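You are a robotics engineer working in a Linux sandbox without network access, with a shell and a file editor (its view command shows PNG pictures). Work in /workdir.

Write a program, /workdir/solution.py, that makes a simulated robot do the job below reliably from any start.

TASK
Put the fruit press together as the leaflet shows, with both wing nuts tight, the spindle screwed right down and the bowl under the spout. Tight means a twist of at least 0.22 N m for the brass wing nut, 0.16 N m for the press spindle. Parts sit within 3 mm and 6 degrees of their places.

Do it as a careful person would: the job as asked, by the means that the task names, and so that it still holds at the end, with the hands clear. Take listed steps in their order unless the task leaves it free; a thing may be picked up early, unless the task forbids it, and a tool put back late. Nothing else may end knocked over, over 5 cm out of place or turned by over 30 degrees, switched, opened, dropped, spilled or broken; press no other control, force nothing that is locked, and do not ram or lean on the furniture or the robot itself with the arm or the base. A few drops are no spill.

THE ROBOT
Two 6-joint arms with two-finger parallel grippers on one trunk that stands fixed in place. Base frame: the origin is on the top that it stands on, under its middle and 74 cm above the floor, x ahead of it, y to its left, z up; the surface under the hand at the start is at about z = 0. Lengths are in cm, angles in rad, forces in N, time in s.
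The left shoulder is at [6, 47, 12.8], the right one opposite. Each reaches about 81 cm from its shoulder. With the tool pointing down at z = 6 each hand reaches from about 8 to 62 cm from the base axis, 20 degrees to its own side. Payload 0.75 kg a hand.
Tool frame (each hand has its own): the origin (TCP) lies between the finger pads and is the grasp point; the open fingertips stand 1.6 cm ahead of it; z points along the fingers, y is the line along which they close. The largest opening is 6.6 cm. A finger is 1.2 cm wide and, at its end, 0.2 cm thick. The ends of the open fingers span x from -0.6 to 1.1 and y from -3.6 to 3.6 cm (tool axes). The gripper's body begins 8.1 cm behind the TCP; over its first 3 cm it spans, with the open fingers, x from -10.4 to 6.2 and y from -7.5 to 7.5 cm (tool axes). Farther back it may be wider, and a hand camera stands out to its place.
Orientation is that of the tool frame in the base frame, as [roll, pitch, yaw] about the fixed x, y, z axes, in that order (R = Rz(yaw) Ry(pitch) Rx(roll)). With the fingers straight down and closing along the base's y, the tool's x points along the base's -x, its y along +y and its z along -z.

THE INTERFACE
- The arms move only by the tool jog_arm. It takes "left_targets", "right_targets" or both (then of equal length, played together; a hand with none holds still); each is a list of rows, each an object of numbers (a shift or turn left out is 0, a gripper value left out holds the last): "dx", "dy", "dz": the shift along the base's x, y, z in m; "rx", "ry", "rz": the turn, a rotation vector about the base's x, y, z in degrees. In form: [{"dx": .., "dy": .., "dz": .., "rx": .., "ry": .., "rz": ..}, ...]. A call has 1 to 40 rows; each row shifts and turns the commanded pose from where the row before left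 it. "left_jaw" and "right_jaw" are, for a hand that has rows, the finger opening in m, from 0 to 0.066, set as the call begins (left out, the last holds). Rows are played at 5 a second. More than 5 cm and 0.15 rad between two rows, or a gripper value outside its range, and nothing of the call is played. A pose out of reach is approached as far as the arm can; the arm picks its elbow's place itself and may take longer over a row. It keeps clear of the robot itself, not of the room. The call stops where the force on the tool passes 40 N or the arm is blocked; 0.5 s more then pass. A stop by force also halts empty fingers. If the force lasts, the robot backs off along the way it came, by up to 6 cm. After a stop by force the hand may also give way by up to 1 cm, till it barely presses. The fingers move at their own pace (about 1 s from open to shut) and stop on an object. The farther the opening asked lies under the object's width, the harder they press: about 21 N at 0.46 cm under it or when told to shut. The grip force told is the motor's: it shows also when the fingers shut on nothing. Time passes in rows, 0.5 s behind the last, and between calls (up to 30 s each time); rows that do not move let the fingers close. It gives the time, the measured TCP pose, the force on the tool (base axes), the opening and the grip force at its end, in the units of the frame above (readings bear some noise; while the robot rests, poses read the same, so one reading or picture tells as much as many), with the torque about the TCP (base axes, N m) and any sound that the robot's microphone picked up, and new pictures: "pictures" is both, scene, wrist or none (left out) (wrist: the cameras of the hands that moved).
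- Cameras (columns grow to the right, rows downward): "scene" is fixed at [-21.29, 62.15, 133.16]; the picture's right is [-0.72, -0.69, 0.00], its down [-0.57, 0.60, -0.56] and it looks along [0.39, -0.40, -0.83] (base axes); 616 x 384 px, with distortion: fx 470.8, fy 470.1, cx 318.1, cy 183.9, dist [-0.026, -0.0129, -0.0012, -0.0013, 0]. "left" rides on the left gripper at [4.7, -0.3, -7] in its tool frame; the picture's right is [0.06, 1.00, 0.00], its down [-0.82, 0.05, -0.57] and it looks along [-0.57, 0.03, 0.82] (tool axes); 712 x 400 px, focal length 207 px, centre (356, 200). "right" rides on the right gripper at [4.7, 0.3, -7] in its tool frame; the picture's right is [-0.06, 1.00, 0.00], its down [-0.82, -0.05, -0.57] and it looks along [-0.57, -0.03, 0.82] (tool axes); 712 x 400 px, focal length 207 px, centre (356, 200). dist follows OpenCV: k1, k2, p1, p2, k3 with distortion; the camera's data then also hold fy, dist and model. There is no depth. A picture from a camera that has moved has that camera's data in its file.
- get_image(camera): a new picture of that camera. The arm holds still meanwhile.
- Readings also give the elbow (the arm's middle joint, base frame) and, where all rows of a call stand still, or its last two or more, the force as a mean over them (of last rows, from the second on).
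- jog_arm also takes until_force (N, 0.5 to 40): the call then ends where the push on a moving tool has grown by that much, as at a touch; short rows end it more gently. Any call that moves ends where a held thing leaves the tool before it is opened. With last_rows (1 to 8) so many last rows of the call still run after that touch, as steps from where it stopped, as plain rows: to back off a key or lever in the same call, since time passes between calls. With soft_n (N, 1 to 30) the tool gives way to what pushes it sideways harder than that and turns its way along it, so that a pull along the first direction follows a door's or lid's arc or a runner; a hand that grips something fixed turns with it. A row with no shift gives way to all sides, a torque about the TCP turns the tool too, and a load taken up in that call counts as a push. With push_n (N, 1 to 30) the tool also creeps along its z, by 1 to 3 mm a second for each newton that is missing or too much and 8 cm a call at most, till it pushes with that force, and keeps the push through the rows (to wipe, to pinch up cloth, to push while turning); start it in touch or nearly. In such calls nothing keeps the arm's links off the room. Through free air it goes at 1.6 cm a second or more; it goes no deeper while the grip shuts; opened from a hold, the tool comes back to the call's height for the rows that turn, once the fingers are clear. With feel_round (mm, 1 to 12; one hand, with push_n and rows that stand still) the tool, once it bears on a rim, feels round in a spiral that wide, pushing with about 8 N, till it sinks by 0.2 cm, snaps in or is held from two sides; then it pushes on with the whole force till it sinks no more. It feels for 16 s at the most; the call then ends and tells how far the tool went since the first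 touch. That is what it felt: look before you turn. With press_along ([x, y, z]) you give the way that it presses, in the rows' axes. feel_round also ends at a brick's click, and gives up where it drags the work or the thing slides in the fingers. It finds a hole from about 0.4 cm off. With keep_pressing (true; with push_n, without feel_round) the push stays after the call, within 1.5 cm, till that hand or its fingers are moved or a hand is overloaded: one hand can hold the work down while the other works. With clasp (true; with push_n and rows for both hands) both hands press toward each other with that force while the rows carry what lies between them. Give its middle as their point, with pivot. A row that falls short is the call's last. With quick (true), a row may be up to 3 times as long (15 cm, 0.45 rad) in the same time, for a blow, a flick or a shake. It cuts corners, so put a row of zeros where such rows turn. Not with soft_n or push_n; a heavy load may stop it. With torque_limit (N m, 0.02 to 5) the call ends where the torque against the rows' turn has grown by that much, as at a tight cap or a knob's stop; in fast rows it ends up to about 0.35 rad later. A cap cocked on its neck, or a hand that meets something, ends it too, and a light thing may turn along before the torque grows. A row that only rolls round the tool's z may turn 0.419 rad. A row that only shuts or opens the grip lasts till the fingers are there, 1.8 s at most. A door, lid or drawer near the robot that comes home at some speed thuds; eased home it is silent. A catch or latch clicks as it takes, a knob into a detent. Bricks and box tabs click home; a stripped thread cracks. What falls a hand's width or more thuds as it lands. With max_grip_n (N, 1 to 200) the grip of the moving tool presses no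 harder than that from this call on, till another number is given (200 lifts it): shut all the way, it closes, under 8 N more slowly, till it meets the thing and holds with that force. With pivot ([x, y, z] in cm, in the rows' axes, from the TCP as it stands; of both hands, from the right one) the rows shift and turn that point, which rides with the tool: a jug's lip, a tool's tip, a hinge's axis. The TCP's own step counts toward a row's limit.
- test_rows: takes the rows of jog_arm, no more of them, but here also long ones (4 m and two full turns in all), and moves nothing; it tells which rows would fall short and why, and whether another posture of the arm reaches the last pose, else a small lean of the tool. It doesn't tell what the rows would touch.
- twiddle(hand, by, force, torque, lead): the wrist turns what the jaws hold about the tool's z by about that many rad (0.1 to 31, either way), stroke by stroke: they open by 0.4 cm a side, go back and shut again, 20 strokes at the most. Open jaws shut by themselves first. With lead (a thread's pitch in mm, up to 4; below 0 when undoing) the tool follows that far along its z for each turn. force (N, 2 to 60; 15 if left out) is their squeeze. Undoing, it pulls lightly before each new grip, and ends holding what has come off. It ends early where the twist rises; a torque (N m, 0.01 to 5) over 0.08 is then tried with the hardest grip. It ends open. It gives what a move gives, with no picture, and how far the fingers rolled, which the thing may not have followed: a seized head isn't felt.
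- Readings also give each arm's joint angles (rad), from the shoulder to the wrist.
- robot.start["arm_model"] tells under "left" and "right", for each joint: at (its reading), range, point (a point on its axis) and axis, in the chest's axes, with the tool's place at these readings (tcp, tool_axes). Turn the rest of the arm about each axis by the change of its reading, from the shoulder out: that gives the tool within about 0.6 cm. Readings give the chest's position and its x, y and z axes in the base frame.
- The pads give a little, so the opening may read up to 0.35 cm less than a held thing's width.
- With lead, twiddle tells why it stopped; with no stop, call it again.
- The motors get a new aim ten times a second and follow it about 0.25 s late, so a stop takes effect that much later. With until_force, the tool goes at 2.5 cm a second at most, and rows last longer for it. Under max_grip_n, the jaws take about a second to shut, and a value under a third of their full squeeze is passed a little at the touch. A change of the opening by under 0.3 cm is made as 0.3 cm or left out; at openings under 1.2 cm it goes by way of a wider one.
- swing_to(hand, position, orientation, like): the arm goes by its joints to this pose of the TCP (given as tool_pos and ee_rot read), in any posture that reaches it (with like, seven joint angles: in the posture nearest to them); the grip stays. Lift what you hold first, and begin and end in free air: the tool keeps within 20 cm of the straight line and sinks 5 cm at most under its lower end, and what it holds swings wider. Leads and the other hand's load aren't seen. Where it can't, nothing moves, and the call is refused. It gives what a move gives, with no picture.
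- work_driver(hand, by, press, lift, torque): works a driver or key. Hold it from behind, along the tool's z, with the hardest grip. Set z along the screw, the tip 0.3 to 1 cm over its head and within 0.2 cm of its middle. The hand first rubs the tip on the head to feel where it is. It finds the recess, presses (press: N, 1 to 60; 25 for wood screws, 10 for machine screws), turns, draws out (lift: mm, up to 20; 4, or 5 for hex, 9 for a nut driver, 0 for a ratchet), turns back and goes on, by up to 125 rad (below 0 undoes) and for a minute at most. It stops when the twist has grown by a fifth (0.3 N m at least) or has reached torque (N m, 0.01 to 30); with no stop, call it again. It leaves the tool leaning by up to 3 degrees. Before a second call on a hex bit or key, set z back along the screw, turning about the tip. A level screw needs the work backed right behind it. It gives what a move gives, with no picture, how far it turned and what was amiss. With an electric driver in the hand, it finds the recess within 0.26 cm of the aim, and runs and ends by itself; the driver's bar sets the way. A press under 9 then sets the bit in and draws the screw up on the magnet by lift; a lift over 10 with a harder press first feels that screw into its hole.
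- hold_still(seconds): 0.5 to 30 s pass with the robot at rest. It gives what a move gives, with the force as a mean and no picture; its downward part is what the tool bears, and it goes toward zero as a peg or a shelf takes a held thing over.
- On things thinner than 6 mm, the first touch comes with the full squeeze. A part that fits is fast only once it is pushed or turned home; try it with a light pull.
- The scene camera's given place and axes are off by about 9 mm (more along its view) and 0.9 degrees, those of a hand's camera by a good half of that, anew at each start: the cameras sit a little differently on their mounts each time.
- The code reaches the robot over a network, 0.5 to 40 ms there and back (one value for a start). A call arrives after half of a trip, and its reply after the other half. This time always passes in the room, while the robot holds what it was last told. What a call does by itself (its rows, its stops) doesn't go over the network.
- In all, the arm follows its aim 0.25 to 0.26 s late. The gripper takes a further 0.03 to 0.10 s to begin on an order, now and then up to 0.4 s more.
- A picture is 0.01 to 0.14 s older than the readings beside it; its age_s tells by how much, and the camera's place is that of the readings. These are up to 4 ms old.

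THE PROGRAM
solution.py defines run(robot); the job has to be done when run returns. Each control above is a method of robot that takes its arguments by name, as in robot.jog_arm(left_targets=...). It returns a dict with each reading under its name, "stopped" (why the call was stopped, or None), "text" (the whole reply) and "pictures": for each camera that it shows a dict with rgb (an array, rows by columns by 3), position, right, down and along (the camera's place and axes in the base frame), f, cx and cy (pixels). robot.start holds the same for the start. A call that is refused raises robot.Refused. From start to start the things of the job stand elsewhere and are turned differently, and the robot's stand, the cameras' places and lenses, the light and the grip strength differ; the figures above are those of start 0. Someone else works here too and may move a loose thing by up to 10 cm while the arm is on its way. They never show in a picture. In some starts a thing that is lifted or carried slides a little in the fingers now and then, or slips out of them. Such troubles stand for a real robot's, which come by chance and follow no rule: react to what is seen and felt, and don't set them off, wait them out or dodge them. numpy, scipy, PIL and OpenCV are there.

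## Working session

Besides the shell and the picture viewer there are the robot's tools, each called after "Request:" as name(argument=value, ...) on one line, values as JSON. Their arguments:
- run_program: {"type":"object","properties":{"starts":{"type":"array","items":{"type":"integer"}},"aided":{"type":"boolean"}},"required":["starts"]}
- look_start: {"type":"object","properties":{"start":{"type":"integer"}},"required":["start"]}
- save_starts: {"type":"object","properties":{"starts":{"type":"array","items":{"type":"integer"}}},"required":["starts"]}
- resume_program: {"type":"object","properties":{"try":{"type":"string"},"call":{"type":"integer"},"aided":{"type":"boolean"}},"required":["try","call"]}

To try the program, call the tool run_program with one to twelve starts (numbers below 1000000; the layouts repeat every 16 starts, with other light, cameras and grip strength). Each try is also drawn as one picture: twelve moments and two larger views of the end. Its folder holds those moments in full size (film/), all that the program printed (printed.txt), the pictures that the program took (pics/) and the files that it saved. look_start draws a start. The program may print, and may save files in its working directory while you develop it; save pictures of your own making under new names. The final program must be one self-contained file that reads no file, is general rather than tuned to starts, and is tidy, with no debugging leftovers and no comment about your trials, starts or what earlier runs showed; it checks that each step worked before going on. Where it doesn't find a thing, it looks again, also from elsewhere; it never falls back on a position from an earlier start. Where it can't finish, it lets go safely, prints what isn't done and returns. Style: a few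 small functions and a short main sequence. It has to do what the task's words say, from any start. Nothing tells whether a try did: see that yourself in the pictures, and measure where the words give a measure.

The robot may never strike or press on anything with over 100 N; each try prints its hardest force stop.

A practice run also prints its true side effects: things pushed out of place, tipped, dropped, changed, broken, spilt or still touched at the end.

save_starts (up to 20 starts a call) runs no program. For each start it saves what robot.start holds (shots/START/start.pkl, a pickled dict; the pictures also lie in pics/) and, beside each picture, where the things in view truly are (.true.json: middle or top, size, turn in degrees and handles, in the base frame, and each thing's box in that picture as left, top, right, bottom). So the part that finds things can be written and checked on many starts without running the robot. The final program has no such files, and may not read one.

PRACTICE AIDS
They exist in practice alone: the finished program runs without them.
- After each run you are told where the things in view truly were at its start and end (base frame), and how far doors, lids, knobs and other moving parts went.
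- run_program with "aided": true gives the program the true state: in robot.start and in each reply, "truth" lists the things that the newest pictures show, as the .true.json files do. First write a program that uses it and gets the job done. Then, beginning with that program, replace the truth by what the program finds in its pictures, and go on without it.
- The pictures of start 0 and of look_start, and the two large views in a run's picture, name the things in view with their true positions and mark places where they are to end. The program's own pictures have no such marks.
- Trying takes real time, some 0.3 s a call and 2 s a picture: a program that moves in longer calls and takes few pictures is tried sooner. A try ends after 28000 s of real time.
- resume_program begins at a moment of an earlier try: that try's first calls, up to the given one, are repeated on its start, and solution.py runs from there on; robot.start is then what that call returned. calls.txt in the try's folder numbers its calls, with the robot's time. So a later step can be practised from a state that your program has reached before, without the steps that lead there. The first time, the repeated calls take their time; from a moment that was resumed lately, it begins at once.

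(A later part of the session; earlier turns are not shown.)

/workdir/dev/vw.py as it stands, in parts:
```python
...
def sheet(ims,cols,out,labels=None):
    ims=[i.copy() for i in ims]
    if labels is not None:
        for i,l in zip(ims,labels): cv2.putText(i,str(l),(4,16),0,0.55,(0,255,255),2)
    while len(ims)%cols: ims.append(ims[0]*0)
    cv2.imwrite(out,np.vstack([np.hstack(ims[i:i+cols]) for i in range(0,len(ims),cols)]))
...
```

```bash
cd /workdir; cat dev/hands.py dev/job.py dev/exp.py dev/dbg.py dev/rec.py
```

```text
from plan import *
from dbg import *  # dev

# ---------------------------------------------------------------- the work bench: looking, taking, setting down

SURVEY = (((24, 56, 30), 10, 0), ((43, 52, 29), 0, 8), ((38, 30, 30), -25, 12), ((14, 28, 30), -50, 0),
          ((16, 8, 29), -10, 15), ((28, 12, 30), -55, 15), ((38, 20, 29), -85, 20))
SECOND_SURVEY = (((20, 16, 30), -30, 22), ((24, 26, 32), -65, 25), ((36, 8, 30), -35, 14), ((46, 28, 30), -10, 24),
                 ((42, 60, 30), 35, 12), ((22, 62, 32), 70, 0), ((12, 22, 32), -110, 0), ((30, 40, 34), -15, -8))
KINDS = ('staves', 'stand', 'grid', 'plate', 'block', 'hoop', 'beam', 'nut', 'nut', 'bowl', 'spindle')
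PRESS_PLAY = (0.3, 0.3, 0.3, 0.008, 0.008, 0.008)
GRASP_PLAY = (0.5, 0.15, 0.5, 0.06, 0.2, 0.06)


class Bench:
    def __init__(self, robot):
        self.link = Link(robot)
        self.arms = [Arm(self.link, name) for name in ('left', 'right')]
        self.things, self.press, self.extent = [], None, None

    def all(self, kind):
        return [thing for thing in self.things if thing.kind == kind]

    def bodies(self, *without):
        return [thing.body for thing in self.things if thing not in without and thing.kind not in ('mast', 'leaflet')]

    def room(self, *without):
        return Room([thing.body for thing in self.things if thing not in without], self.extent)

    def home(self, arm):
        return aimed((24, arm.side * 49, 30), 0)

    def tour(self, stops):
        """Pictures from high above everything, by one arm after the other."""
        views = []
        for arm in self.arms:
            arm.sweep([arm.solve(self.home(arm))], jaw=6.6)
        for arm in self.arms:
            for (x, y, z), yaw, tilt in stops:
                arm.sweep([arm.solve(aimed((x, arm.side * y, z), arm.side * yaw, tilt))], hold=2, pictures='wrist')
                views.append(arm.view())
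            arm.sweep([arm.solve(self.home(arm))])
        return views

    def survey(self):
        """Learn the arms' errors and where everything is."""
        views, missing = [], ['press']
        for stops in (SURVEY, SECOND_SURVEY):
            views += self.tour(stops)
            for arm in self.arms:
                fit_mount(arm, [view for view in views if view.arm is arm][:4])
            T = find_press(self.arms, views)
            if T is None:
                continue
            self.press = Thing('press', T)
            self.things, missing = [self.press], []
            if calibrate(self.arms, views, self.things, (12, 8, 6, 4, 3)) < 0.45:
                missing = ['press']
                continue
            self.extent = table_extent(views)
            chart = Chart(views, (-4, self.extent[0, 1]), self.extent[1])
            for kind in KINDS:
                thing = find(kind, chart, self.things)
                self.things.append(thing) if thing else missing.append(kind)
            if not missing:
                break
        if missing:
            raise Mishap('not found: ' + ', '.join(missing))
        calibrate(self.arms, views, self.things, (6, 4, 3, 3))
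        rack = self.all('staves')[0]
        self.things.remove(rack)
        self.things += [Thing('rack', rack.T), Thing('leaflet', find_leaflet(chart)), Thing('mast', UPRIGHT)]
        self.things += [Thing('stave', rack.T @ slot) for slot in SLOTS]

    def travel(self, arm, T, spare=None, jaw=None):
        """Bring the tool to T by a way that touches nothing (but spare), the other arm out of the way."""
        for other in self.arms:
            if other is not arm and np.linalg.norm((other.tool - self.home(other))[:3, 3]) > 6:
                self.travel(other, self.home(other))
        load = put(arm.grasp, part_points(arm.held.shape)) if arm.held else None
        goal = arm.solve(T)
        legs = reachable(goal, -0.5) and route(self.room(arm.held, spare), arm, goal, max(arm.width, jaw or 0), load)
        if not legs:
            raise Mishap('no free way')
        starts = [arm.q] + [q for q, _ in legs]
        path = [arm.spaced([a, b], np.clip(1.6 * gap, 0.7, 4)) for a, (b, gap) in zip(starts, legs)]
        note('travel', arm.name, [round(float(g), 1) for _, g in legs], sum(map(len, path)))  # dev
        self.check(arm.play(np.vstack(path), jaw=jaw))

    def check(self, stopped):
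        if stopped:
            raise Mishap(stopped)

    def spot(self, arm, thing, reaches=(16, 10, 6, 3, 3)):
        """Look at a thing from near by and correct its pose; returns how it appears from here."""
        view = arm.look()
        lean = 0.06 if thing.kind in ('spindle', 'stave') or thing.middle[2] > 5 else 0.01
        T, support = fit([view], thing.shape, thing.T, (1, 1, 0.15, lean, lean, 0.2), self.bodies(thing), reaches=reaches)
        note('spot', thing.kind, support, change(thing.T, T))  # dev
        show(view, [(thing.shape, T)], self.bodies(thing))  # dev
        if support < 0.35:
            raise Mishap(f'the {thing.kind} is not where it was')
        thing.T = on_table(thing.T, [*(T - thing.T)[:2, 3], step_of(T @ inv(thing.T))[5]])
        return T

    def take(self, arm, thing, grip):
        """Grasp a thing and lift it clear."""
        starts = [thing.T @ grip.T @ at(z=-back) for back in (8, 6, 4, BACK)]
        q = arm.solve(np.array(starts))
        roomy = reachable(q) & (clearance(self.room(), arm, q, 6.6) > 0.8)
        self.travel(arm, starts[roomy.argmax() if roomy.any() else -1], jaw=6.6 if roomy.any() else grip.opening)
        T = self.spot(arm, thing) @ grip.T
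        self.check(arm.slide(T @ at(z=-BACK), 1.2, jaw=grip.opening, hold=3))
        T = self.spot(arm, thing, (8, 5, 3, 3)) @ grip.T
        arm.settle(T @ at(z=0.2 - BACK), within=0.1)
        self.check(arm.slide(T @ at(z=-0.4), 0.6))
        note('at grasp', arm.settle(T, within=0.1, tries=3), change(T, arm.tool))  # dev
        arm.play([], hold=1, jaw=0)
        arm.play([], hold=2)
        note('width', arm.width)  # dev
        if not -0.5 < arm.width - grip.width < 0.3:
            arm.play([], hold=4, jaw=grip.opening)
            arm.slide(T @ at(z=-BACK))
            raise Mishap(f'the fingers missed the {thing.kind}')
        arm.held, arm.grasp = thing, inv(arm.tool) @ T @ inv(grip.T)
        self.check(arm.slide(at(z=LIFT[thing.kind]) @ T, 0.6))
        self.inspect(arm, (16, 10, 6, 3, 3), False)

    def inspect(self, arm, reaches=(10, 6, 3, 3), at_press=True):
        """Look how the held thing sits in the fingers; returns where the press appears from here."""
        view, tool, thing = arm.look(), arm.tool, arm.held
        T, support = fit([view], thing.shape, tool @ arm.grasp, GRASP_PLAY, self.bodies(thing), tool @ pose(PAD), reaches)
        note('held', support, change(pose(PAD), inv(tool) @ T @ inv(arm.grasp) @ pose(PAD)))  # dev
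        if support < 0.25 or arm.width < 0.3:
            show(view, [(thing.shape, T)], self.bodies(thing))  # dev
            raise Mishap(f'the {thing.kind} is not in the fingers as it should be')
        arm.grasp, thing.T = inv(tool) @ T, T
        seen = self.sight_press(view) if at_press else UPRIGHT
        show(view, [(thing.shape, T)] + [(self.press.shape, seen)] * at_press, self.bodies(thing, self.press))  # dev
        return seen

    def sight_press(self, view):
        T, support = fit([view], self.press.shape, self.press.T, PRESS_PLAY, self.bodies(self.press),
                         self.press.T @ at(z=10), (10, 6, 3, 3))
        note('press', support, change(self.press.T @ at(z=10), T @ at(z=10)))  # dev
        return T if support > 0.3 else self.press.T

    def hover(self, arm, goal, at_press=True):
        """Line the held thing up with a pose in the press's frame; returns where the press appears."""
        for _ in range(3):
            seen = self.inspect(arm, at_press=at_press)
            T, foot = seen @ goal @ inv(arm.grasp), arm.grasp[:3, 3]
            if not reachable(arm.solve(T), -0.5):
                raise Mishap('out of reach')
            far = np.linalg.norm(put(arm.tool, foot) - put(T, foot))
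            if far > 0.3:
                self.check(arm.slide(T, 0.5))
            left = arm.settle(T, foot, lever=max(3, arm.held.shape.corners[:, 0].max()))
            note('hover', far, left, change(T @ arm.grasp, arm.tool @ arm.grasp))  # dev
            if far < 0.5:
                break
        return seen

    def lower(self, arm, T, heights):
        """Bring the held thing straight down to T by way of these heights over it; False if it sticks."""
        for height in heights:
            self.check(arm.slide(at(z=height) @ T @ inv(arm.grasp), 0.3))
            note('lower', height, change(T, arm.tool @ arm.grasp), self.link.reply[arm.name + '_force'])  # dev
            if (arm.tool @ arm.grasp)[2, 3] - T[2, 3] > max(height, 0) + 0.35:
                return False
        return True

    def release(self, arm, opening):
        """Open the fingers and draw them back."""
        arm.held.T, arm.held = arm.tool @ arm.grasp, None
        arm.play([], hold=5, jaw=opening)
        self.check(arm.slide(arm.tool @ at(z=-BACK), 0.7))

    def set_down(self, arm, T, opening):
        """Put the held thing on the table."""
        thing = arm.held
        self.travel(arm, at(z=1.5) @ T @ inv(arm.grasp))
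        self.hover(arm, at(z=0.5) @ T, False)
        self.lower(arm, T, [-0.1])
        self.release(arm, opening)
        thing.T = T
        self.spot(arm, thing)

    def measure(self, arm, thing, play=(0.4, 0.4, 0.4, 0.06, 0.06, 0.1)):
        """Look at a thing on the press; returns its pose in the press's frame."""
        view = arm.look()
        seen = self.sight_press(view)
        T, support = fit([view], thing.shape, seen @ inv(self.press.T) @ thing.T, play, self.bodies(thing), reaches=(12, 8, 5, 3, 3))
        note('measure', thing.kind, support, (inv(seen) @ T)[:3, 3], yaw_of(inv(seen) @ T), np.degrees(np.arccos(T[2, 2])), truth(thing, self.press))  # dev
        show(view, [(thing.shape, T), (self.press.shape, seen)], self.bodies(thing, self.press))  # dev
        if support < 0.3:
            raise Mishap(f'the {thing.kind} is not where it was put')
        thing.T = self.press.T @ inv(seen) @ T
        return inv(seen) @ T
from hands import *

# ---------------------------------------------------------------- the job

ENTRY = dict(grid=1.4, plate=0, block=0, stave=1.4, hoop=1.2, beam=2.75, nut=0.6, spindle=0.7, bowl=0)
SHORT = dict(hoop=0.5)
PECKS = ((0, 0), (0, 0), (0.1, 0), (-0.1, 0), (0, 0.1), (0, -0.1), (0.18, 0), (-0.18, 0), (0, 0.18), (0, -0.18))
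Thread = namedtuple('Thread', 'seat pitch hub fork depth torque')
THREADS = dict(nut=Thread(17.86, 0.125, 0.92, 0.9, 0.55, 0.22), spindle=Thread(14.2, 0.4, 1.07, 6.3, 1.3, 0.16))


def seat(bench, arm, goal, opening):
    """Put the held part in its place on the press."""
    kind = arm.held.kind
    entry, short = ENTRY[kind], SHORT.get(kind, 0)
    above = at(-2.8, 0, 0.6) @ goal if kind == 'bowl' else at(z=max(LIFT[kind], entry + 0.8)) @ goal
    bench.travel(arm, bench.press.T @ above @ inv(arm.grasp))
    if kind in ('stave', 'bowl'):
        bench.hover(arm, above)
    for x, y in PECKS:
        seen = bench.hover(arm, goal @ at(x, y, entry + 0.35))
        heights = [entry - 0.6] * (entry - short > 1) + [short or -0.15]
        if bench.lower(arm, seen @ goal @ at(x, y), heights):
            return bench.release(arm, opening)
        bench.check(arm.slide(at(z=0.9) @ arm.tool, 0.4))
    raise Mishap(f'the {kind} does not go in')


def plan(bench, thing, place, relays=True):
    """The cost, arm, grip and goal of a part's next move, and whether that goal is on the press."""
    room = bench.room(thing)
    goals, stops = [bench.press.T @ at(z=SHORT.get(thing.kind, 0)) @ T for T in place], []
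    cost, arm, grip, k = hops(room, bench.arms, thing, goals, stops)
    if cost > 8 and relays:
        rest, period, _ = RESTS[thing.kind][0]
        stops = stopovers(room, thing.shape, rest, range(0, max(period, 15), 15))
        cost, arm, grip, k = hops(room, bench.arms, thing, goals, stops)
    return cost, arm, grip, [*place, *stops][k], k < len(place)


def install(bench, kind, place):
    thing = min((t for t in bench.all(kind) if not t.placed), key=lambda t: plan(bench, t, place, False)[0])
    while not thing.placed:
        cost, arm, grip, goal, last = plan(bench, thing, place)
        note('PLAN', kind, cost, arm.name, grip.width, grip.T[:3, 2], goal[:3, 3], last)  # dev
        if cost == np.inf:
            raise Mishap(f'the {kind} is out of reach')
        bench.take(arm, thing, grip)
        if last:
            seat(bench, arm, goal, grip.opening)
            bench.measure(arm, thing)
            thing.placed = True
        else:
            bench.set_down(arm, goal, grip.opening)
    return thing


def hardest_first(bench, kind):
    """The places of a kind, those first that are the hardest to get at once the others are filled."""
    def cost(place):
        filled = [(SHAPES[kind], bench.press.T @ other[0]) for other in PLACES[kind] if other is not place]
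        room = Room([thing.body for thing in bench.things if thing.kind != kind] + filled, bench.extent)
        return min((effort(room, arm, kind, [bench.press.T @ T for T in place], GRIPS[kind])
                    + [grip.cost for grip in GRIPS[kind]]).min() for arm in bench.arms)

    return sorted(PLACES[kind], key=cost, reverse=True) if len(PLACES[kind]) > 1 else PLACES[kind]


def fork(arm, thing):
    """The tool pose, as upright as the reach allows, with the open fingers astride a screwed part, and its tilt."""
    thread = THREADS[thing.kind]
    away = np.degrees(np.arctan2(*(thing.T[:3, 3] - arm.shoulder)[1::-1]))
    for tilt in range(0, 34, 2):
        rise = max(0, 1.4 * np.sin(np.radians(tilt)) + thread.depth - thread.fork + 0.35)
        centre = pose(put(thing.T, (0, 0, thread.fork + rise))) @ turn('z', away) @ turn('y', -tilt)
        tools = np.array([centre @ turn('z', yaw_of(thing.T) - away + flip) @ DOWN @ at(z=thread.depth - 1.54)
                          for flip in (0, 180)])
        q = arm.solve(tools @ at(z=-BACK))
        if span(q).max() < REACH - 0.5:
            return tools[np.where(q[:, 5] > LOW[5], q[:, 5], 9).argmin()], tilt
    return None, np.inf


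def screw(bench, thing):
    """Turn a nut or the spindle down, half a turn a stroke, till it is tight."""
    thread = THREADS[thing.kind]
    arm = min(bench.arms, key=lambda arm: fork(arm, thing)[1])
    axis = bench.press.T @ at(*(inv(bench.press.T) @ thing.T)[:2, 3].round(0) * [0, POST / 12])
    limit = 0.2
    for stroke in range(45):
        T, tilt = fork(arm, thing)
        opening = 2 * thread.hub + 0.3 + 1.7 * thread.depth * np.tan(np.radians(tilt))
        if stroke == 0:
            bench.travel(arm, T @ at(z=-BACK), jaw=opening + 1)
        else:
            bench.check(arm.sweep([arm.solve(T @ at(z=-BACK))]))
        found = bench.measure(arm, thing, (0.05, 0.05, 0.4, 0.01, 0.01, 0.3))
        thing.T = axis @ at(z=found[2, 3], yaw=yaw_of(found))
        T, tilt = fork(arm, thing)
        arm.slide(T @ at(z=0.3 - BACK))
        arm.settle(T @ at(z=0.3 - BACK), within=0.15, tries=2)
        bench.check(arm.slide(T @ at(z=-0.3), 0.7))
        arm.settle(T, within=0.15, tries=2)
        arm.play([], hold=2, jaw=opening)
        start = arm.q
        end = np.r_[start[:5], min(start[5] + np.radians(225), 2.85)]
        note('fork', tilt, change(T, arm.tool), np.degrees(start[5]))  # dev
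        stopped = arm.sweep([end], torque_limit=limit)
        r = bench.link.reply
        note('turned', np.degrees(arm.q[5] - start[5]), change(T, arm.tool)[:3], r[arm.name + '_force'], r[arm.name + '_ft_torque'], stopped, arm.width)  # dev
        if stopped:
            for _ in range(D.extra):
                arm.play([arm.q + [0, 0, 0, 0, 0, .08]], hold=2); r = bench.link.reply
                note('more', np.degrees(arm.q[5] - start[5]), change(T, arm.tool)[:3], r[arm.name + '_force'], r[arm.name + '_ft_torque'], r['stopped'], arm.width, r.get('sound'), [k for k in r if 'ound' in k or 'hear' in k])  # dev
            arm.aim = links(arm.shoulder, np.r_[joints(arm.shoulder, arm.aim)])[2]
        turned = max(0, np.degrees(arm.q[5] - start[5]) - 45)
        back = joints(arm.shoulder, arm.aim)[5] - arm.q[5]
        arm.sweep([arm.q - [0, 0, 0, 0, 0, 0.3 + back]], jaw=opening + 1)
        bench.check(arm.slide(arm.tool @ at(z=-BACK)))
        thing.T = thing.T @ at(z=-thread.pitch * turned / 360, yaw=-turned)
        if stopped:
            bench.measure(arm, thing, (0.05, 0.05, 0.4, 0.01, 0.01, 0.3))
            return
from job import *
from rec import Rec
import traceback
def run(robot):
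    robot=Rec(robot); b=Bench(robot); D.link=b.link; D.extra=0
    try:
        b.survey(); keep(b,'surveyed')
        for kind in PLACES:
            for i,place in enumerate(hardest_first(b,kind)):
                thing=install(b,kind,place); keep(b,kind+str(i))
                if kind in THREADS: screw(b,thing); keep(b,kind+str(i)+'t')
    except Exception: traceback.print_exc(file=__import__('sys').stdout); note(b.link.reply['text'][:300])
    robot.save(); print(' '*2000+'.')
"""development helpers: notes and overlay pictures"""
from eye import *
import os,pickle,vw
np.set_printoptions(precision=2,suppress=True,linewidth=200)
class D: n=0; link=None; on=True; out=None; extra=0
def note(*a):
    if D.on: print('[%s]'%(len(D.link.robot.log)-1+D.link.robot.base if D.link else ''),*[round(float(x),2) if isinstance(x,(float,np.floating)) else x for x in a],flush=True,file=D.out)
def change(A,B):
    return np.r_[(B[:3,3]-A[:3,3])*10,np.degrees(step_of(B@inv(A))[3:])].round(1)
def show(v,bodies,others=(),s=1.5):
    if not D.on: return
    im=vw.big(vw.up(np.clip(v.rgb,0,255),.7),s)
    for i,(sh,T) in enumerate(bodies):
        L=outline(v,sh,T,bodies[:i]+bodies[i+1:]+list(others),gap=4)
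        for u,w in (v.size-.5-L['uv'])*s-.5: cv2.circle(im,(int(u*4),int(w*4)),3,((255,255,0),(0,255,255),(255,0,255))[i%3],-1,cv2.LINE_AA,2)
    os.makedirs('o',exist_ok=True)
    cv2.imwrite('o/%04d.jpg'%(len(D.link.robot.log)-1+D.link.robot.base),im,[1,92])
def keep(bench,name):
    r=bench.link.robot; bench.link.robot=None; rep=bench.link.reply; bench.link.reply=None
    pickle.dump((len(r.log)-1+r.base,bench),open(name+'.pkl','wb')); bench.link.robot=r; bench.link.reply=rep
    note('KEPT',name)
def restore(robot,path):
    n,bench=pickle.load(open(path,'rb')); robot.base=n; bench.link.robot=robot; bench.link.reply=robot.start; D.link=bench.link
    return bench
def truth(thing,press=None):
    L=D.link.reply.get('truth') or []
    L=[t for t in L if thing.kind in t['name']]
    if not L: return ''
    t=min(L,key=lambda t:np.linalg.norm(np.array(t['centre'])-thing.middle))
    return 'TRUE',t['centre'],t['yaw'],t['tilt'],t['foot_top_z']
import pickle
from dbg import note
class Rec:
    """wraps the robot and keeps every reply"""
    def __init__(s,robot): s.r=robot; s.start=robot.start; s.Refused=robot.Refused; s.log=[('start',{},robot.start)]; s.base=0
    def __getattr__(s,n):
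        def f(**kw):
            r=getattr(s.r,n)(**kw); s.log.append((n,kw,{k:v for k,v in r.items() if k!='pictures'}))
            if r.get('stopped') or 'ound' in r['text'] or 'heard' in r['text']: note('!!',repr(r['text'][:r['text'].find('t: ')][:300]),r.get('stopped'),[l for l in r['text'].split('\n') if 'ound' in l or 'hear' in l])
            return r
        return f
    def save(s,name='log.pkl'): pickle.dump((s.base,s.log[1:]),open(name,'wb'))
```

```bash
cd /workdir; ls runs | tail -8; ls runs/016_start13 | head -40; ls runs/016_start13/o | tail -20; cat dev/sh.py dev/lg.py; grep -n "" runs/016_start13/printed.txt | tail -50 | cut -c1-220
```

```text
009_start9
010_start0
011_start0
012_start0
013_start0
014_start0
015_start13
016_start13
block0.pkl
calls.txt
film
film.png
grid0.pkl
hoop0.pkl
log.pkl
o
pics
plate0.pkl
printed.txt
solution.py
stave0.pkl
stave1.pkl
stave2.pkl
stave3.pkl
stave4.pkl
stave5.pkl
stave6.pkl
stave7.pkl
surveyed.pkl
0480.jpg
0489.jpg
0492.jpg
0494.jpg
0501.jpg
0504.jpg
0510.jpg
0518.jpg
0524.jpg
0531.jpg
0538.jpg
0545.jpg
0553.jpg
0559.jpg
0565.jpg
0572.jpg
0578.jpg
0584.jpg
0589.jpg
0596.jpg
import sys,cv2,glob,vw,numpy as np
# usage: sh.py run cols scale crop(x0,y0,x1,y1 in 712x400 px or -) calls...
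run,cols,sc,crop=sys.argv[1:5]; d=glob.glob(f'/workdir/runs/{run}*')[0]; ims=[]
for c in sys.argv[5:]:
    im=cv2.imread(f'{d}/o/{int(c):04d}.jpg')
    if crop!='-': x0,y0,x1,y1=(int(int(k)*1.5) for k in crop.split(',')); im=im[y0:y1,x0:x1]
    ims.append(cv2.resize(im,None,fx=float(sc),fy=float(sc),interpolation=cv2.INTER_AREA if float(sc)<1 else cv2.INTER_CUBIC))
vw.sheet(ims,int(cols),'/workdir/v/a.png',sys.argv[5:])
import sys,pickle,glob,numpy as np
np.set_printoptions(precision=2,suppress=True,linewidth=220)
base,log=pickle.load(open(glob.glob(f'/workdir/runs/{sys.argv[1]}*')[0]+'/log.pkl','rb'))
for i,(n,kw,r) in enumerate(log,base+1):
    if int(sys.argv[2])<=i<=int(sys.argv[3]):
        h='left' if 'left_targets' in kw else 'right'; rows=kw.get(h+'_targets',[])
        print(i,r['t'],h[0],len(rows),np.sum([[100*w.get(k,0) for k in('dx','dy','dz')] for w in rows],0),kw.get(h+'_jaw'),r[h+'_tool_pos'],r[h+'_force'],r[h+'_ft_torque'],r[h+'_gripper_width'],r[h+'_finger_force'],r['stopped'])
330:[551] lower -0.15 [-0.6  0.4  8.6  0.7 -0.6 -0.3] [1.2, -8.7, 2.3]
331:[553] held 0.41 [ 0.6  0.1 -0.5  0.1  0.2 -0.1]
332:[553] press 0.0 [0. 0. 0. 0. 0. 0.]
333:[558] hover 1.89 0.08 [ 0.1  0.1  2.8  0.1  0.5 -0.2]
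334:[559] held 0.38 [-3.7 -1.4  8.9  0.7 10.8 -0.1]
335:[559] press 0.0 [0. 0. 0. 0. 0. 0.]
336:[564] hover 0.74 0.06 [-0.2  0.5 -0.7 -0.   0.2 -0.1]
337:[565] held 0.57 [-1.2  0.1  0.8  1.   0.3  0.9]
338:[565] press 0.0 [0. 0. 0. 0. 0. 0.]
339:[569] hover 0.19 0.01 [-0.1  0.1 -0.1  0.2  0.4  0.4]
340:[570] lower 2.15 [ 3.1  1.8 32.5  1.   0.2 -0.6] [1.1, -0.8, 10.3]
341:[572] held 0.57 [-0.1  0.8  0.1 -0.7 -0.1 -0.5]
342:[572] press 0.0 [0. 0. 0. 0. 0. 0.]
343:[575] hover 0.23 0.05 [-0.3  0.2 -1.1 -0.1 -0.  -0.1]
344:[576] lower 2.15 [-0.2  0.1 31.7  0.9 -0.3 -0.3] [1.1, 0.7, 5.1]
345:[578] held 0.59 [ 0.1  0.3 -0.3 -0.3 -0.  -0. ]
346:[578] press 0.0 [0. 0. 0. 0. 0. 0.]
347:[583] hover 0.57 0.03 [ 0.3  0.   0.1  0.4  0.8 -0.1]
348:[584] held 0.59 [ 0.1  0.  -0.1 -0.1  0.   0. ]
349:[584] press 0.0 [0. 0. 0. 0. 0. 0.]
350:[586] hover 0.03 0.03 [ 0.1 -0.2 -0.5  0.1  0.4  0.1]
351:[587] lower 2.15 [ 1.8  1.1 32.1  0.9 -0.2 -0.3] [0.2, -2.4, 10.6]
352:[589] held 0.58 [-0.1 -0.3  0.2  0.2 -0.   0. ]
353:[589] press 0.0 [0. 0. 0. 0. 0. 0.]
354:[593] hover 0.16 0.11 [ 0.7 -0.6  1.9  0.1 -0.1  0. ]
355:[594] lower 2.15 [ 2.   1.5 32.4  1.1 -0.2 -0.1] [-0.3, -0.7, 9.0]
356:[596] held 0.59 [-0.2  0.6  0.3 -0.4 -0.  -0.2]
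357:[596] press 0.0 [0. 0. 0. 0. 0. 0.]
358:[601] hover 0.36 0.18 [-1.8  0.  -0.3 -0.2 -0.   0. ]
359:[602] lower 2.15 [-0.1  0.6 31.8  0.9 -0.5  0. ] [-0.4, 1.1, 6.6]
360:Traceback (most recent call last):
361:  File "/workdir/dev/exp.py", line 10, in run
362:    thing=install(b,kind,place); keep(b,kind+str(i))
363:  File "/workdir/dev/job.py", line 50, in install
364:    seat(bench, arm, goal, grip.opening)
365:    ~~~~^^^^^^^^^^^^^^^^^^^^^^^^^^^^^^^^
366:  File "/workdir/dev/job.py", line 26, in seat
367:    raise Mishap(f'the {kind} does not go in')
368:arm.Mishap: the beam does not go in
369:[603] t: 989.9
370:left_tool_pos: [23.65, 49.08, 30.04]
371:left_ee_rot: [-3.138, 0.035, 3.138]
372:left_force: [0.0, 0.4, -1.0]
373:left_ft_torque: [-0.02, 0.0, -0.01]
374:left_gripper_width: 2.81
375:left_finger_force: 0.0
376:left_joint angles: [-0.126, -0.583, 0.0, 1.854, 0.007, 1.84, -0.127]
377:left_elbow: [-5.5, 45.59, 41.11]
378:rig
379:                                                                                                                                                                                                                        
```

View /workdir/start0/pics/000_scene.png

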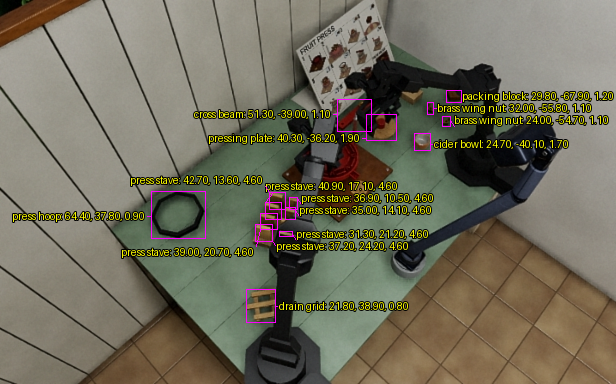

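```bash
cd /workdir/dev; grep -n "" ../runs/016_start13/printed.txt | sed -n 292,322p | cut -c1-200; python sh.py 016 2 0.65 - 501 504 510 518
```

```text
292:[489] press 0.52 [ 0.   0.2 -0.3  0.1 -0.   0.1]
293:[489] measure hoop 0.49 [ 0.19  0.05 13.22] 22.57 2.78 ('TRUE', [31.2, 5.1, 13.9], 158.0, 0, [13.0, 14.7])
294:[489] KEPT hoop0
295:[489] PLAN beam 5.28 right 3 [-0.41  0.   -0.91] [ 0.    0.   16.51] True
296:[489] travel left [2.7] 15
297:[490] travel right [2.1] 16
298:[492] spot beam 0.53 [ 0.1 -0.3  1.3  0.3  0.  -0. ]
299:[494] spot beam 0.56 [-0.2 -0.2  0.8  0.2 -0.   0. ]
300:[497] at grasp 0.03 [-0.2  0.1 -0.4  0.2  0.1 -0.3]
301:[499] width 2.98
302:[501] held 0.56 [-0.5 -0.   0.3  0.3 -0.2 -0.1]
303:[501] travel right [1.2, 3.1, 0.8] 53
304:[504] held 0.54 [ 0.2 -0.  -0.2 -0.   0.3 -0. ]
305:[504] press 0.49 [ 1.1  1.8  0.9 -0.1  0.4  0.2]
306:[509] hover 0.65 0.17 [ 1.1 -1.  -2.9 -0.   0.2 -0. ]
307:[510] held 0.53 [ 0.3  0.  -0.  -0.4  1.4 -0.5]
308:[510] press 0.51 [ 0.5  2.1  0.9 -0.1  0.4  0.1]
309:[515] hover 0.37 0.16 [ 0.8 -1.3  1.3  0.  -0.7 -0.2]
310:[516] lower 2.15 [ 1.1 -1.5 27.3  0.3 -0.2  0. ] [0.6, -6.9, 6.3]
311:[518] held 0.52 [ 0.8  0.1  0.2 -0.8  5.4  0.5]
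312:[518] press 0.46 [0.5 1.8 0.4 0.  0.2 0.1]
313:[523] hover 0.5 0.1 [ 0.3 -0.7  2.2 -0.   0.1  0. ]
314:[524] held 0.51 [ 0.4 -0.  -0.   0.   4.1  0.6]
315:[524] press 0.53 [-0.1  1.4  0.4 -0.1  0.2 -0.1]
316:[528] hover 0.29 0.2 [ 1.4 -1.3  2.2  0.4 -0.1 -0.4]
317:[529] lower 2.15 [ 1.2 -1.5 25.5  0.4 -0.  -0.6] [-3.9, -19.6, -3.8]
318:[531] held 0.44 [ 0.2 -0.1  0.1 -0.1  4.2  0.1]
319:[531] press 0.43 [-0.4  0.7  0.9  0.1  0.  -0. ]
320:[535] hover 0.23 0.13 [ 0.7  1.1  1.6  0.4  0.2 -0.4]
321:[536] lower 2.15 [ 1.5  0.3 27.2  0.8 -0.2 -0. ] [3.0, -7.5, 0.9]
322:[538] held 0.44 [ 0.1 -0.1  0.5  0.7  2.8 -0. ]
```

View /workdir/v/a.png

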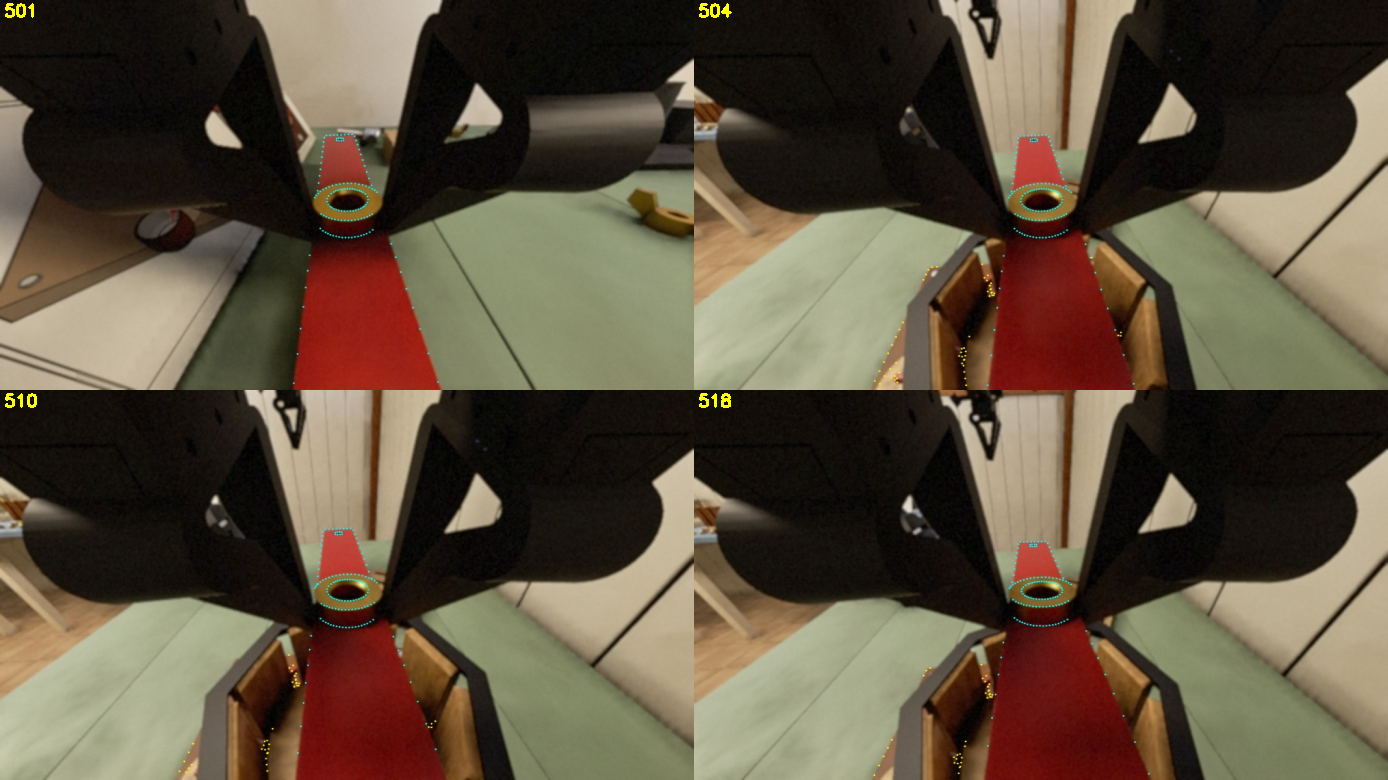

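```bash
cd /workdir/dev; ls ../runs/010_start0/o ../runs/014_start0/o; grep -n "hover\|lower\|press\|held\|measure" ../runs/010_start0/printed.txt | head -30 | cut -c1-200; cat vw.py
```

```text
../runs/010_start0/o:
0040.jpg
0043.jpg
0050.jpg
0052.jpg
0058.jpg
0061.jpg
0063.jpg
0065.jpg
0067.jpg
0070.jpg

../runs/014_start0/o:
0156.jpg
0167.jpg
0177.jpg
0187.jpg
0199.jpg
0209.jpg
0219.jpg
0231.jpg
0243.jpg
0254.jpg
0264.jpg
0273.jpg
0283.jpg
0295.jpg
0305.jpg
9:[50] held 0.48 [-3.   0.1  3.   0.6 -0.8 -0.4]
11:[52] held 0.57 [ 2.9  0.5 -2.8 -1.5  0.8  0.2]
12:[52] press 0.65 [ 0.2  0.5  0.2 -0.1  0.1 -0. ]
13:[57] hover 1.63 0.16
14:[58] held 0.57 [ 0.1  0.  -0.1 -0.1 -0.8 -0. ]
15:[58] press 0.65 [ 0.2  0.4  0.  -0.1  0.1  0. ]
16:[60] hover 0.54 0.04
17:[61] held 0.57 [-0.1  0.   0.1 -0.4 -0.   0. ]
18:[61] press 0.65 [-0.2  0.1 -0.1 -0.1  0.2 -0.1]
19:[61] hover 0.08 0.03
20:[61] KEPT hover
22:[63] held 0.55 [ 0.1 -0.1 -0.1  0.7 -0.   0. ]
23:[63] press 0.67 [ 0.2  0.4  0.1 -0.1  0.1 -0. ]
26:[65] held 0.56 [-0.1  0.   0.1 -0.1  0.   0. ]
27:[65] press 0.66 [ 0.1  0.4  0.2 -0.1  0.1  0. ]
30:[67] held 0.55 [-0.   0.1  0.  -0.4  0.3  0. ]
31:[67] press 0.67 [-0.2  0.3  0.  -0.2  0.2 -0. ]
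import pickle, cv2, numpy as np
def pics(path):
    out=[]
    for r in pickle.load(open(path,'rb')):
        if 'cmd' in r and r['pictures'] and r['cmd'][0] in r['pictures']:
            p=dict(r['pictures'][r['cmd'][0]]); p['r']=r; p['hand']=r['cmd'][0]; out.append(p)
    return out
def up(rgb,g=0.75): return np.ascontiguousarray(((rgb[::-1,::-1,::-1]/255.)**g*255).astype(np.uint8))
def sheet(ims,cols,out,labels=None):
    ims=[i.copy() for i in ims]
    if labels is not None:
        for i,l in zip(ims,labels): cv2.putText(i,str(l),(4,16),0,0.55,(0,255,255),2)
    while len(ims)%cols: ims.append(ims[0]*0)
    cv2.imwrite(out,np.vstack([np.hstack(ims[i:i+cols]) for i in range(0,len(ims),cols)]))
def big(im,s): return cv2.resize(im,None,fx=s,fy=s,interpolation=cv2.INTER_CUBIC)
def rectify(p,c,z,half,res=0.05,yaw=0):
    a=np.arange(-half,half,res); u,v=np.meshgrid(-a,-a,indexing='ij'); cs,sn=np.cos(np.radians(yaw)),np.sin(np.radians(yaw))
    W=np.stack([c[0]+cs*u-sn*v,c[1]+sn*u+cs*v,0*u+z],-1)-p['position']
    zz=W@p['along']; x=W@p['right']/zz*p['f']+p['cx']-.5; y=W@p['down']/zz*p['f']+p['cy']-.5
    im=cv2.remap(p['rgb'][:,:,::-1],x.astype('f4'),y.astype('f4'),cv2.INTER_CUBIC)
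    im=((im/255.)**.7*255).astype(np.uint8)
    for k in range(-int(half),int(half)+1):
        i=int(round((half-k)/res)); L=10 if k%5 else 22
        n=im.shape[0]//2
        cv2.line(im,(i,n-L//3),(i,n+L//3),(255,255,0),1); cv2.line(im,(n-L//3,i),(n+L//3,i),(255,255,0),1)
    return im
```

```bash
cd /workdir/dev; ls ../runs/010_start0/pics | tr '\n' ' '; python - <<'E'
import cv2,vw,numpy as np,glob
fs=sorted(glob.glob('/workdir/runs/010_start0/pics/*.png'))[-8:]
ims=[cv2.resize(cv2.imread(f)[::-1,::-1],None,fx=.5,fy=.5,interpolation=cv2.INTER_AREA) for f in fs]
vw.sheet(ims,4,'/workdir/v/a.png',[f[-13:] for f in fs])
E
ls ../runs/011_start0/pics ../runs/012_start0/pics | tr '\n' ' '
```

```text
000_left.json 000_left.png 000_right.json 000_right.png 000_scene.json 000_scene.png 004_left.json 004_left.png 005_left.json 005_left.png 006_left.json 006_left.png 008_left.json 008_left.png 009_left.json 009_left.png 011_left.json 011_left.png 012_left.json 012_left.png 015_right.json 015_right.png 016_right.json 016_right.png 018_right.json 018_right.png 019_right.json 019_right.png 021_right.json 021_right.png 022_right.json 022_right.png 024_right.json 024_right.png 030_left.json 030_left.png 031_left.json 031_left.png 033_left.json 033_left.png 034_left.json 034_left.png 036_left.json 036_left.png 037_left.json 037_left.png 039_left.json 039_left.png 041_left.json 041_left.png 044_right.json 044_right.png 045_right.json 045_right.png 047_right.json 047_right.png 048_right.json 048_right.png 049_right.json 049_right.png 051_right.json 051_right.png 052_right.json 052_right.png 054_right.json 054_right.png 058_right.json 058_right.png 061_right.json 061_right.png 069_right.json 069_right.png 072_right.json 072_right.png 078_right.json 078_right.png 082_right.json 082_right.png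 084_right.json 084_right.png 086_right.json 086_right.png 088_right.json 088_right.png 092_right.json 092_right.png ../runs/011_start0/pics: 093_right.json 093_right.png 095_right.json 095_right.png 099_right.json 099_right.png 109_right.json 109_right.png 111_right.json 111_right.png 121_right.json 121_right.png 128_right.json 128_right.png 132_right.json 132_right.png  ../runs/012_start0/pics: 132_right.json 132_right.png 133_right.json 133_right.png 134_right.json 134_right.png 153_right.json 153_right.png 170_right.json 170_right.png 189_right.json 189_right.png 203_right.json 203_right.png 
```

View /workdir/v/a.png

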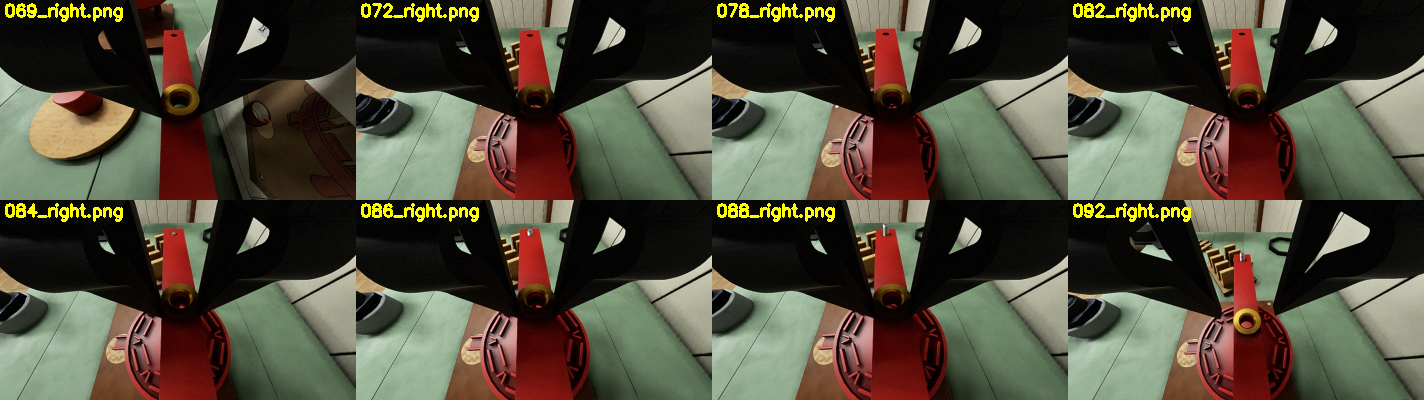

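```bash
cd /workdir/dev; python - <<'E'
import cv2,vw,numpy as np,glob
R='/workdir/runs/'
fs=[R+'011_start0/pics/109_right.png',R+'011_start0/pics/111_right.png',R+'010_start0/pics/058_right.png',R+'010_start0/pics/061_right.png']
ims=[vw.big(cv2.imread(f)[::-1,::-1][20:260,230:490],1.35) for f in fs]
vw.sheet(ims,4,'/workdir/v/a.png',[f[-13:] for f in fs])
E
```

```text
(no output)
```

View /workdir/v/a.png

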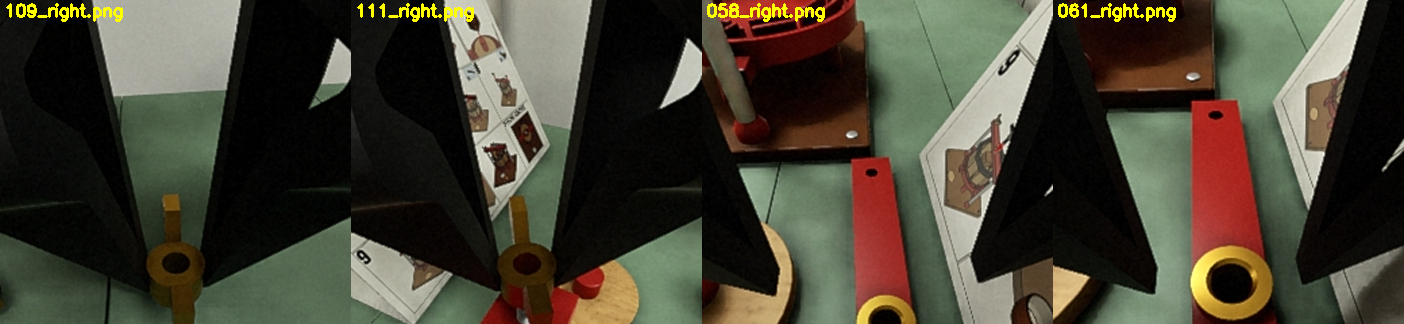

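```bash
cd /workdir/dev; grep "press \|PLAN" ../runs/016_start13/printed.txt | awk '/PLAN/{print; n=0; next} {n++; if(n==1||n==3) print}' | cut -c1-100 | head -48
```

```text
[18] PLAN grid 4.01 left 1.4 [-0.14  0.   -0.99] [0.  0.  6.4] True
[33] press 0.59 [ 0.1 -0.6 -0.1  0.1  0.3 -0. ]
[39] PLAN plate 4.16 left 3.14 [ 0.27 -0.07 -0.96] [0. 0. 8.] True
[56] press 0.58 [ 0.9 -0.1  0.1  0.2  0.4  0.1]
[70] press 0.6 [ 1.  -0.2  0.2  0.2  0.6  0. ]
[70] PLAN block 4.32 right 4.6 [ 0.    0.28 -0.96] [ 0.   0.  11.8] True
[86] press 0.57 [0.8 0.2 2.1 0.1 0.2 0.1]
[94] PLAN stave 5.66 left 4.4 [ 0.28  0.   -0.96] [ 2.61 -6.29  6.4 ] True
[111] press 0.62 [ 0.1 -0.1 -0.9 -0.1  0.1  0. ]
[120] press 0.66 [ 0.3  0.1 -1.1  0.1  0.1 -0. ]
[135] PLAN stave 4.22 left 1.2 [-0.   -0.28 -0.96] [ 6.29 -2.61  6.4 ] True
[154] press 0.51 [-0.2 -0.5 -0.2  0.2  0.  -0. ]
[166] press 0.56 [-0.  -0.3 -0.3  0.2  0.2  0. ]
[194] PLAN stave 4.04 left 1.2 [-0.   -0.14 -0.99] [-2.61 -6.29  6.4 ] True
[208] press 0.57 [ 0.5  0.1 -0.2 -0.   0.3 -0. ]
[220] press 0.58 [ 0.5  0.2 -0.2  0.   0.2 -0. ]
[229] PLAN stave 4.06 left 1.2 [-0.   -0.14 -0.99] [6.29 2.61 6.4 ] True
[244] press 0.65 [ 0.2 -0.5 -0.1  0.2  0.1  0.1]
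[255] press 0.63 [ 0.3 -0.1 -0.   0.2  0.1  0.1]
[294] PLAN stave 4.11 left 1.2 [ 0.  0. -1.] [2.61 6.29 6.4 ] True
[313] press 0.6 [ 0.6 -0.2 -0.   0.4  0.5  0.1]
[322] press 0.58 [ 0.2 -0.2  0.1  0.3  0.4 -0. ]
[330] PLAN stave 4.01 left 1.2 [-0.   -0.14 -0.99] [-6.29  2.61  6.4 ] True
[344] press 0.67 [ 0.2 -0.9 -0.4 -0.2  0.4  0. ]
[353] press 0.64 [ 0.4 -0.2  0.1 -0.1  0.3  0.2]
[374] PLAN stave 4.06 left 1.2 [-0.   -0.14 -0.99] [-2.61  6.29  6.4 ] True
[391] press 0.48 [ 0.7 -0.1  0.5  0.2  0.3  0. ]
[402] press 0.5 [ 0.2 -0.   0.3  0.1  0.3 -0.1]
[417] PLAN stave 4.06 left 1.2 [ 0.  0. -1.] [-6.29 -2.61  6.4 ] True
[435] press 0.61 [ 0.1  0.  -0.4  0.3  0.3  0.1]
[445] press 0.64 [ 0.6 -0.2 -0.5  0.3  0.4  0. ]
[460] PLAN hoop 4.01 left 1.15 [-0.   -0.14 -0.99] [ 0.   0.  13.2] True
[474] press 0.55 [ 0.   0.1 -0.3  0.1 -0.   0.1]
[489] press 0.52 [ 0.   0.2 -0.3  0.1 -0.   0.1]
[489] PLAN beam 5.28 right 3 [-0.41  0.   -0.91] [ 0.    0.   16.51] True
[504] press 0.49 [ 1.1  1.8  0.9 -0.1  0.4  0.2]
[518] press 0.46 [0.5 1.8 0.4 0.  0.2 0.1]
```

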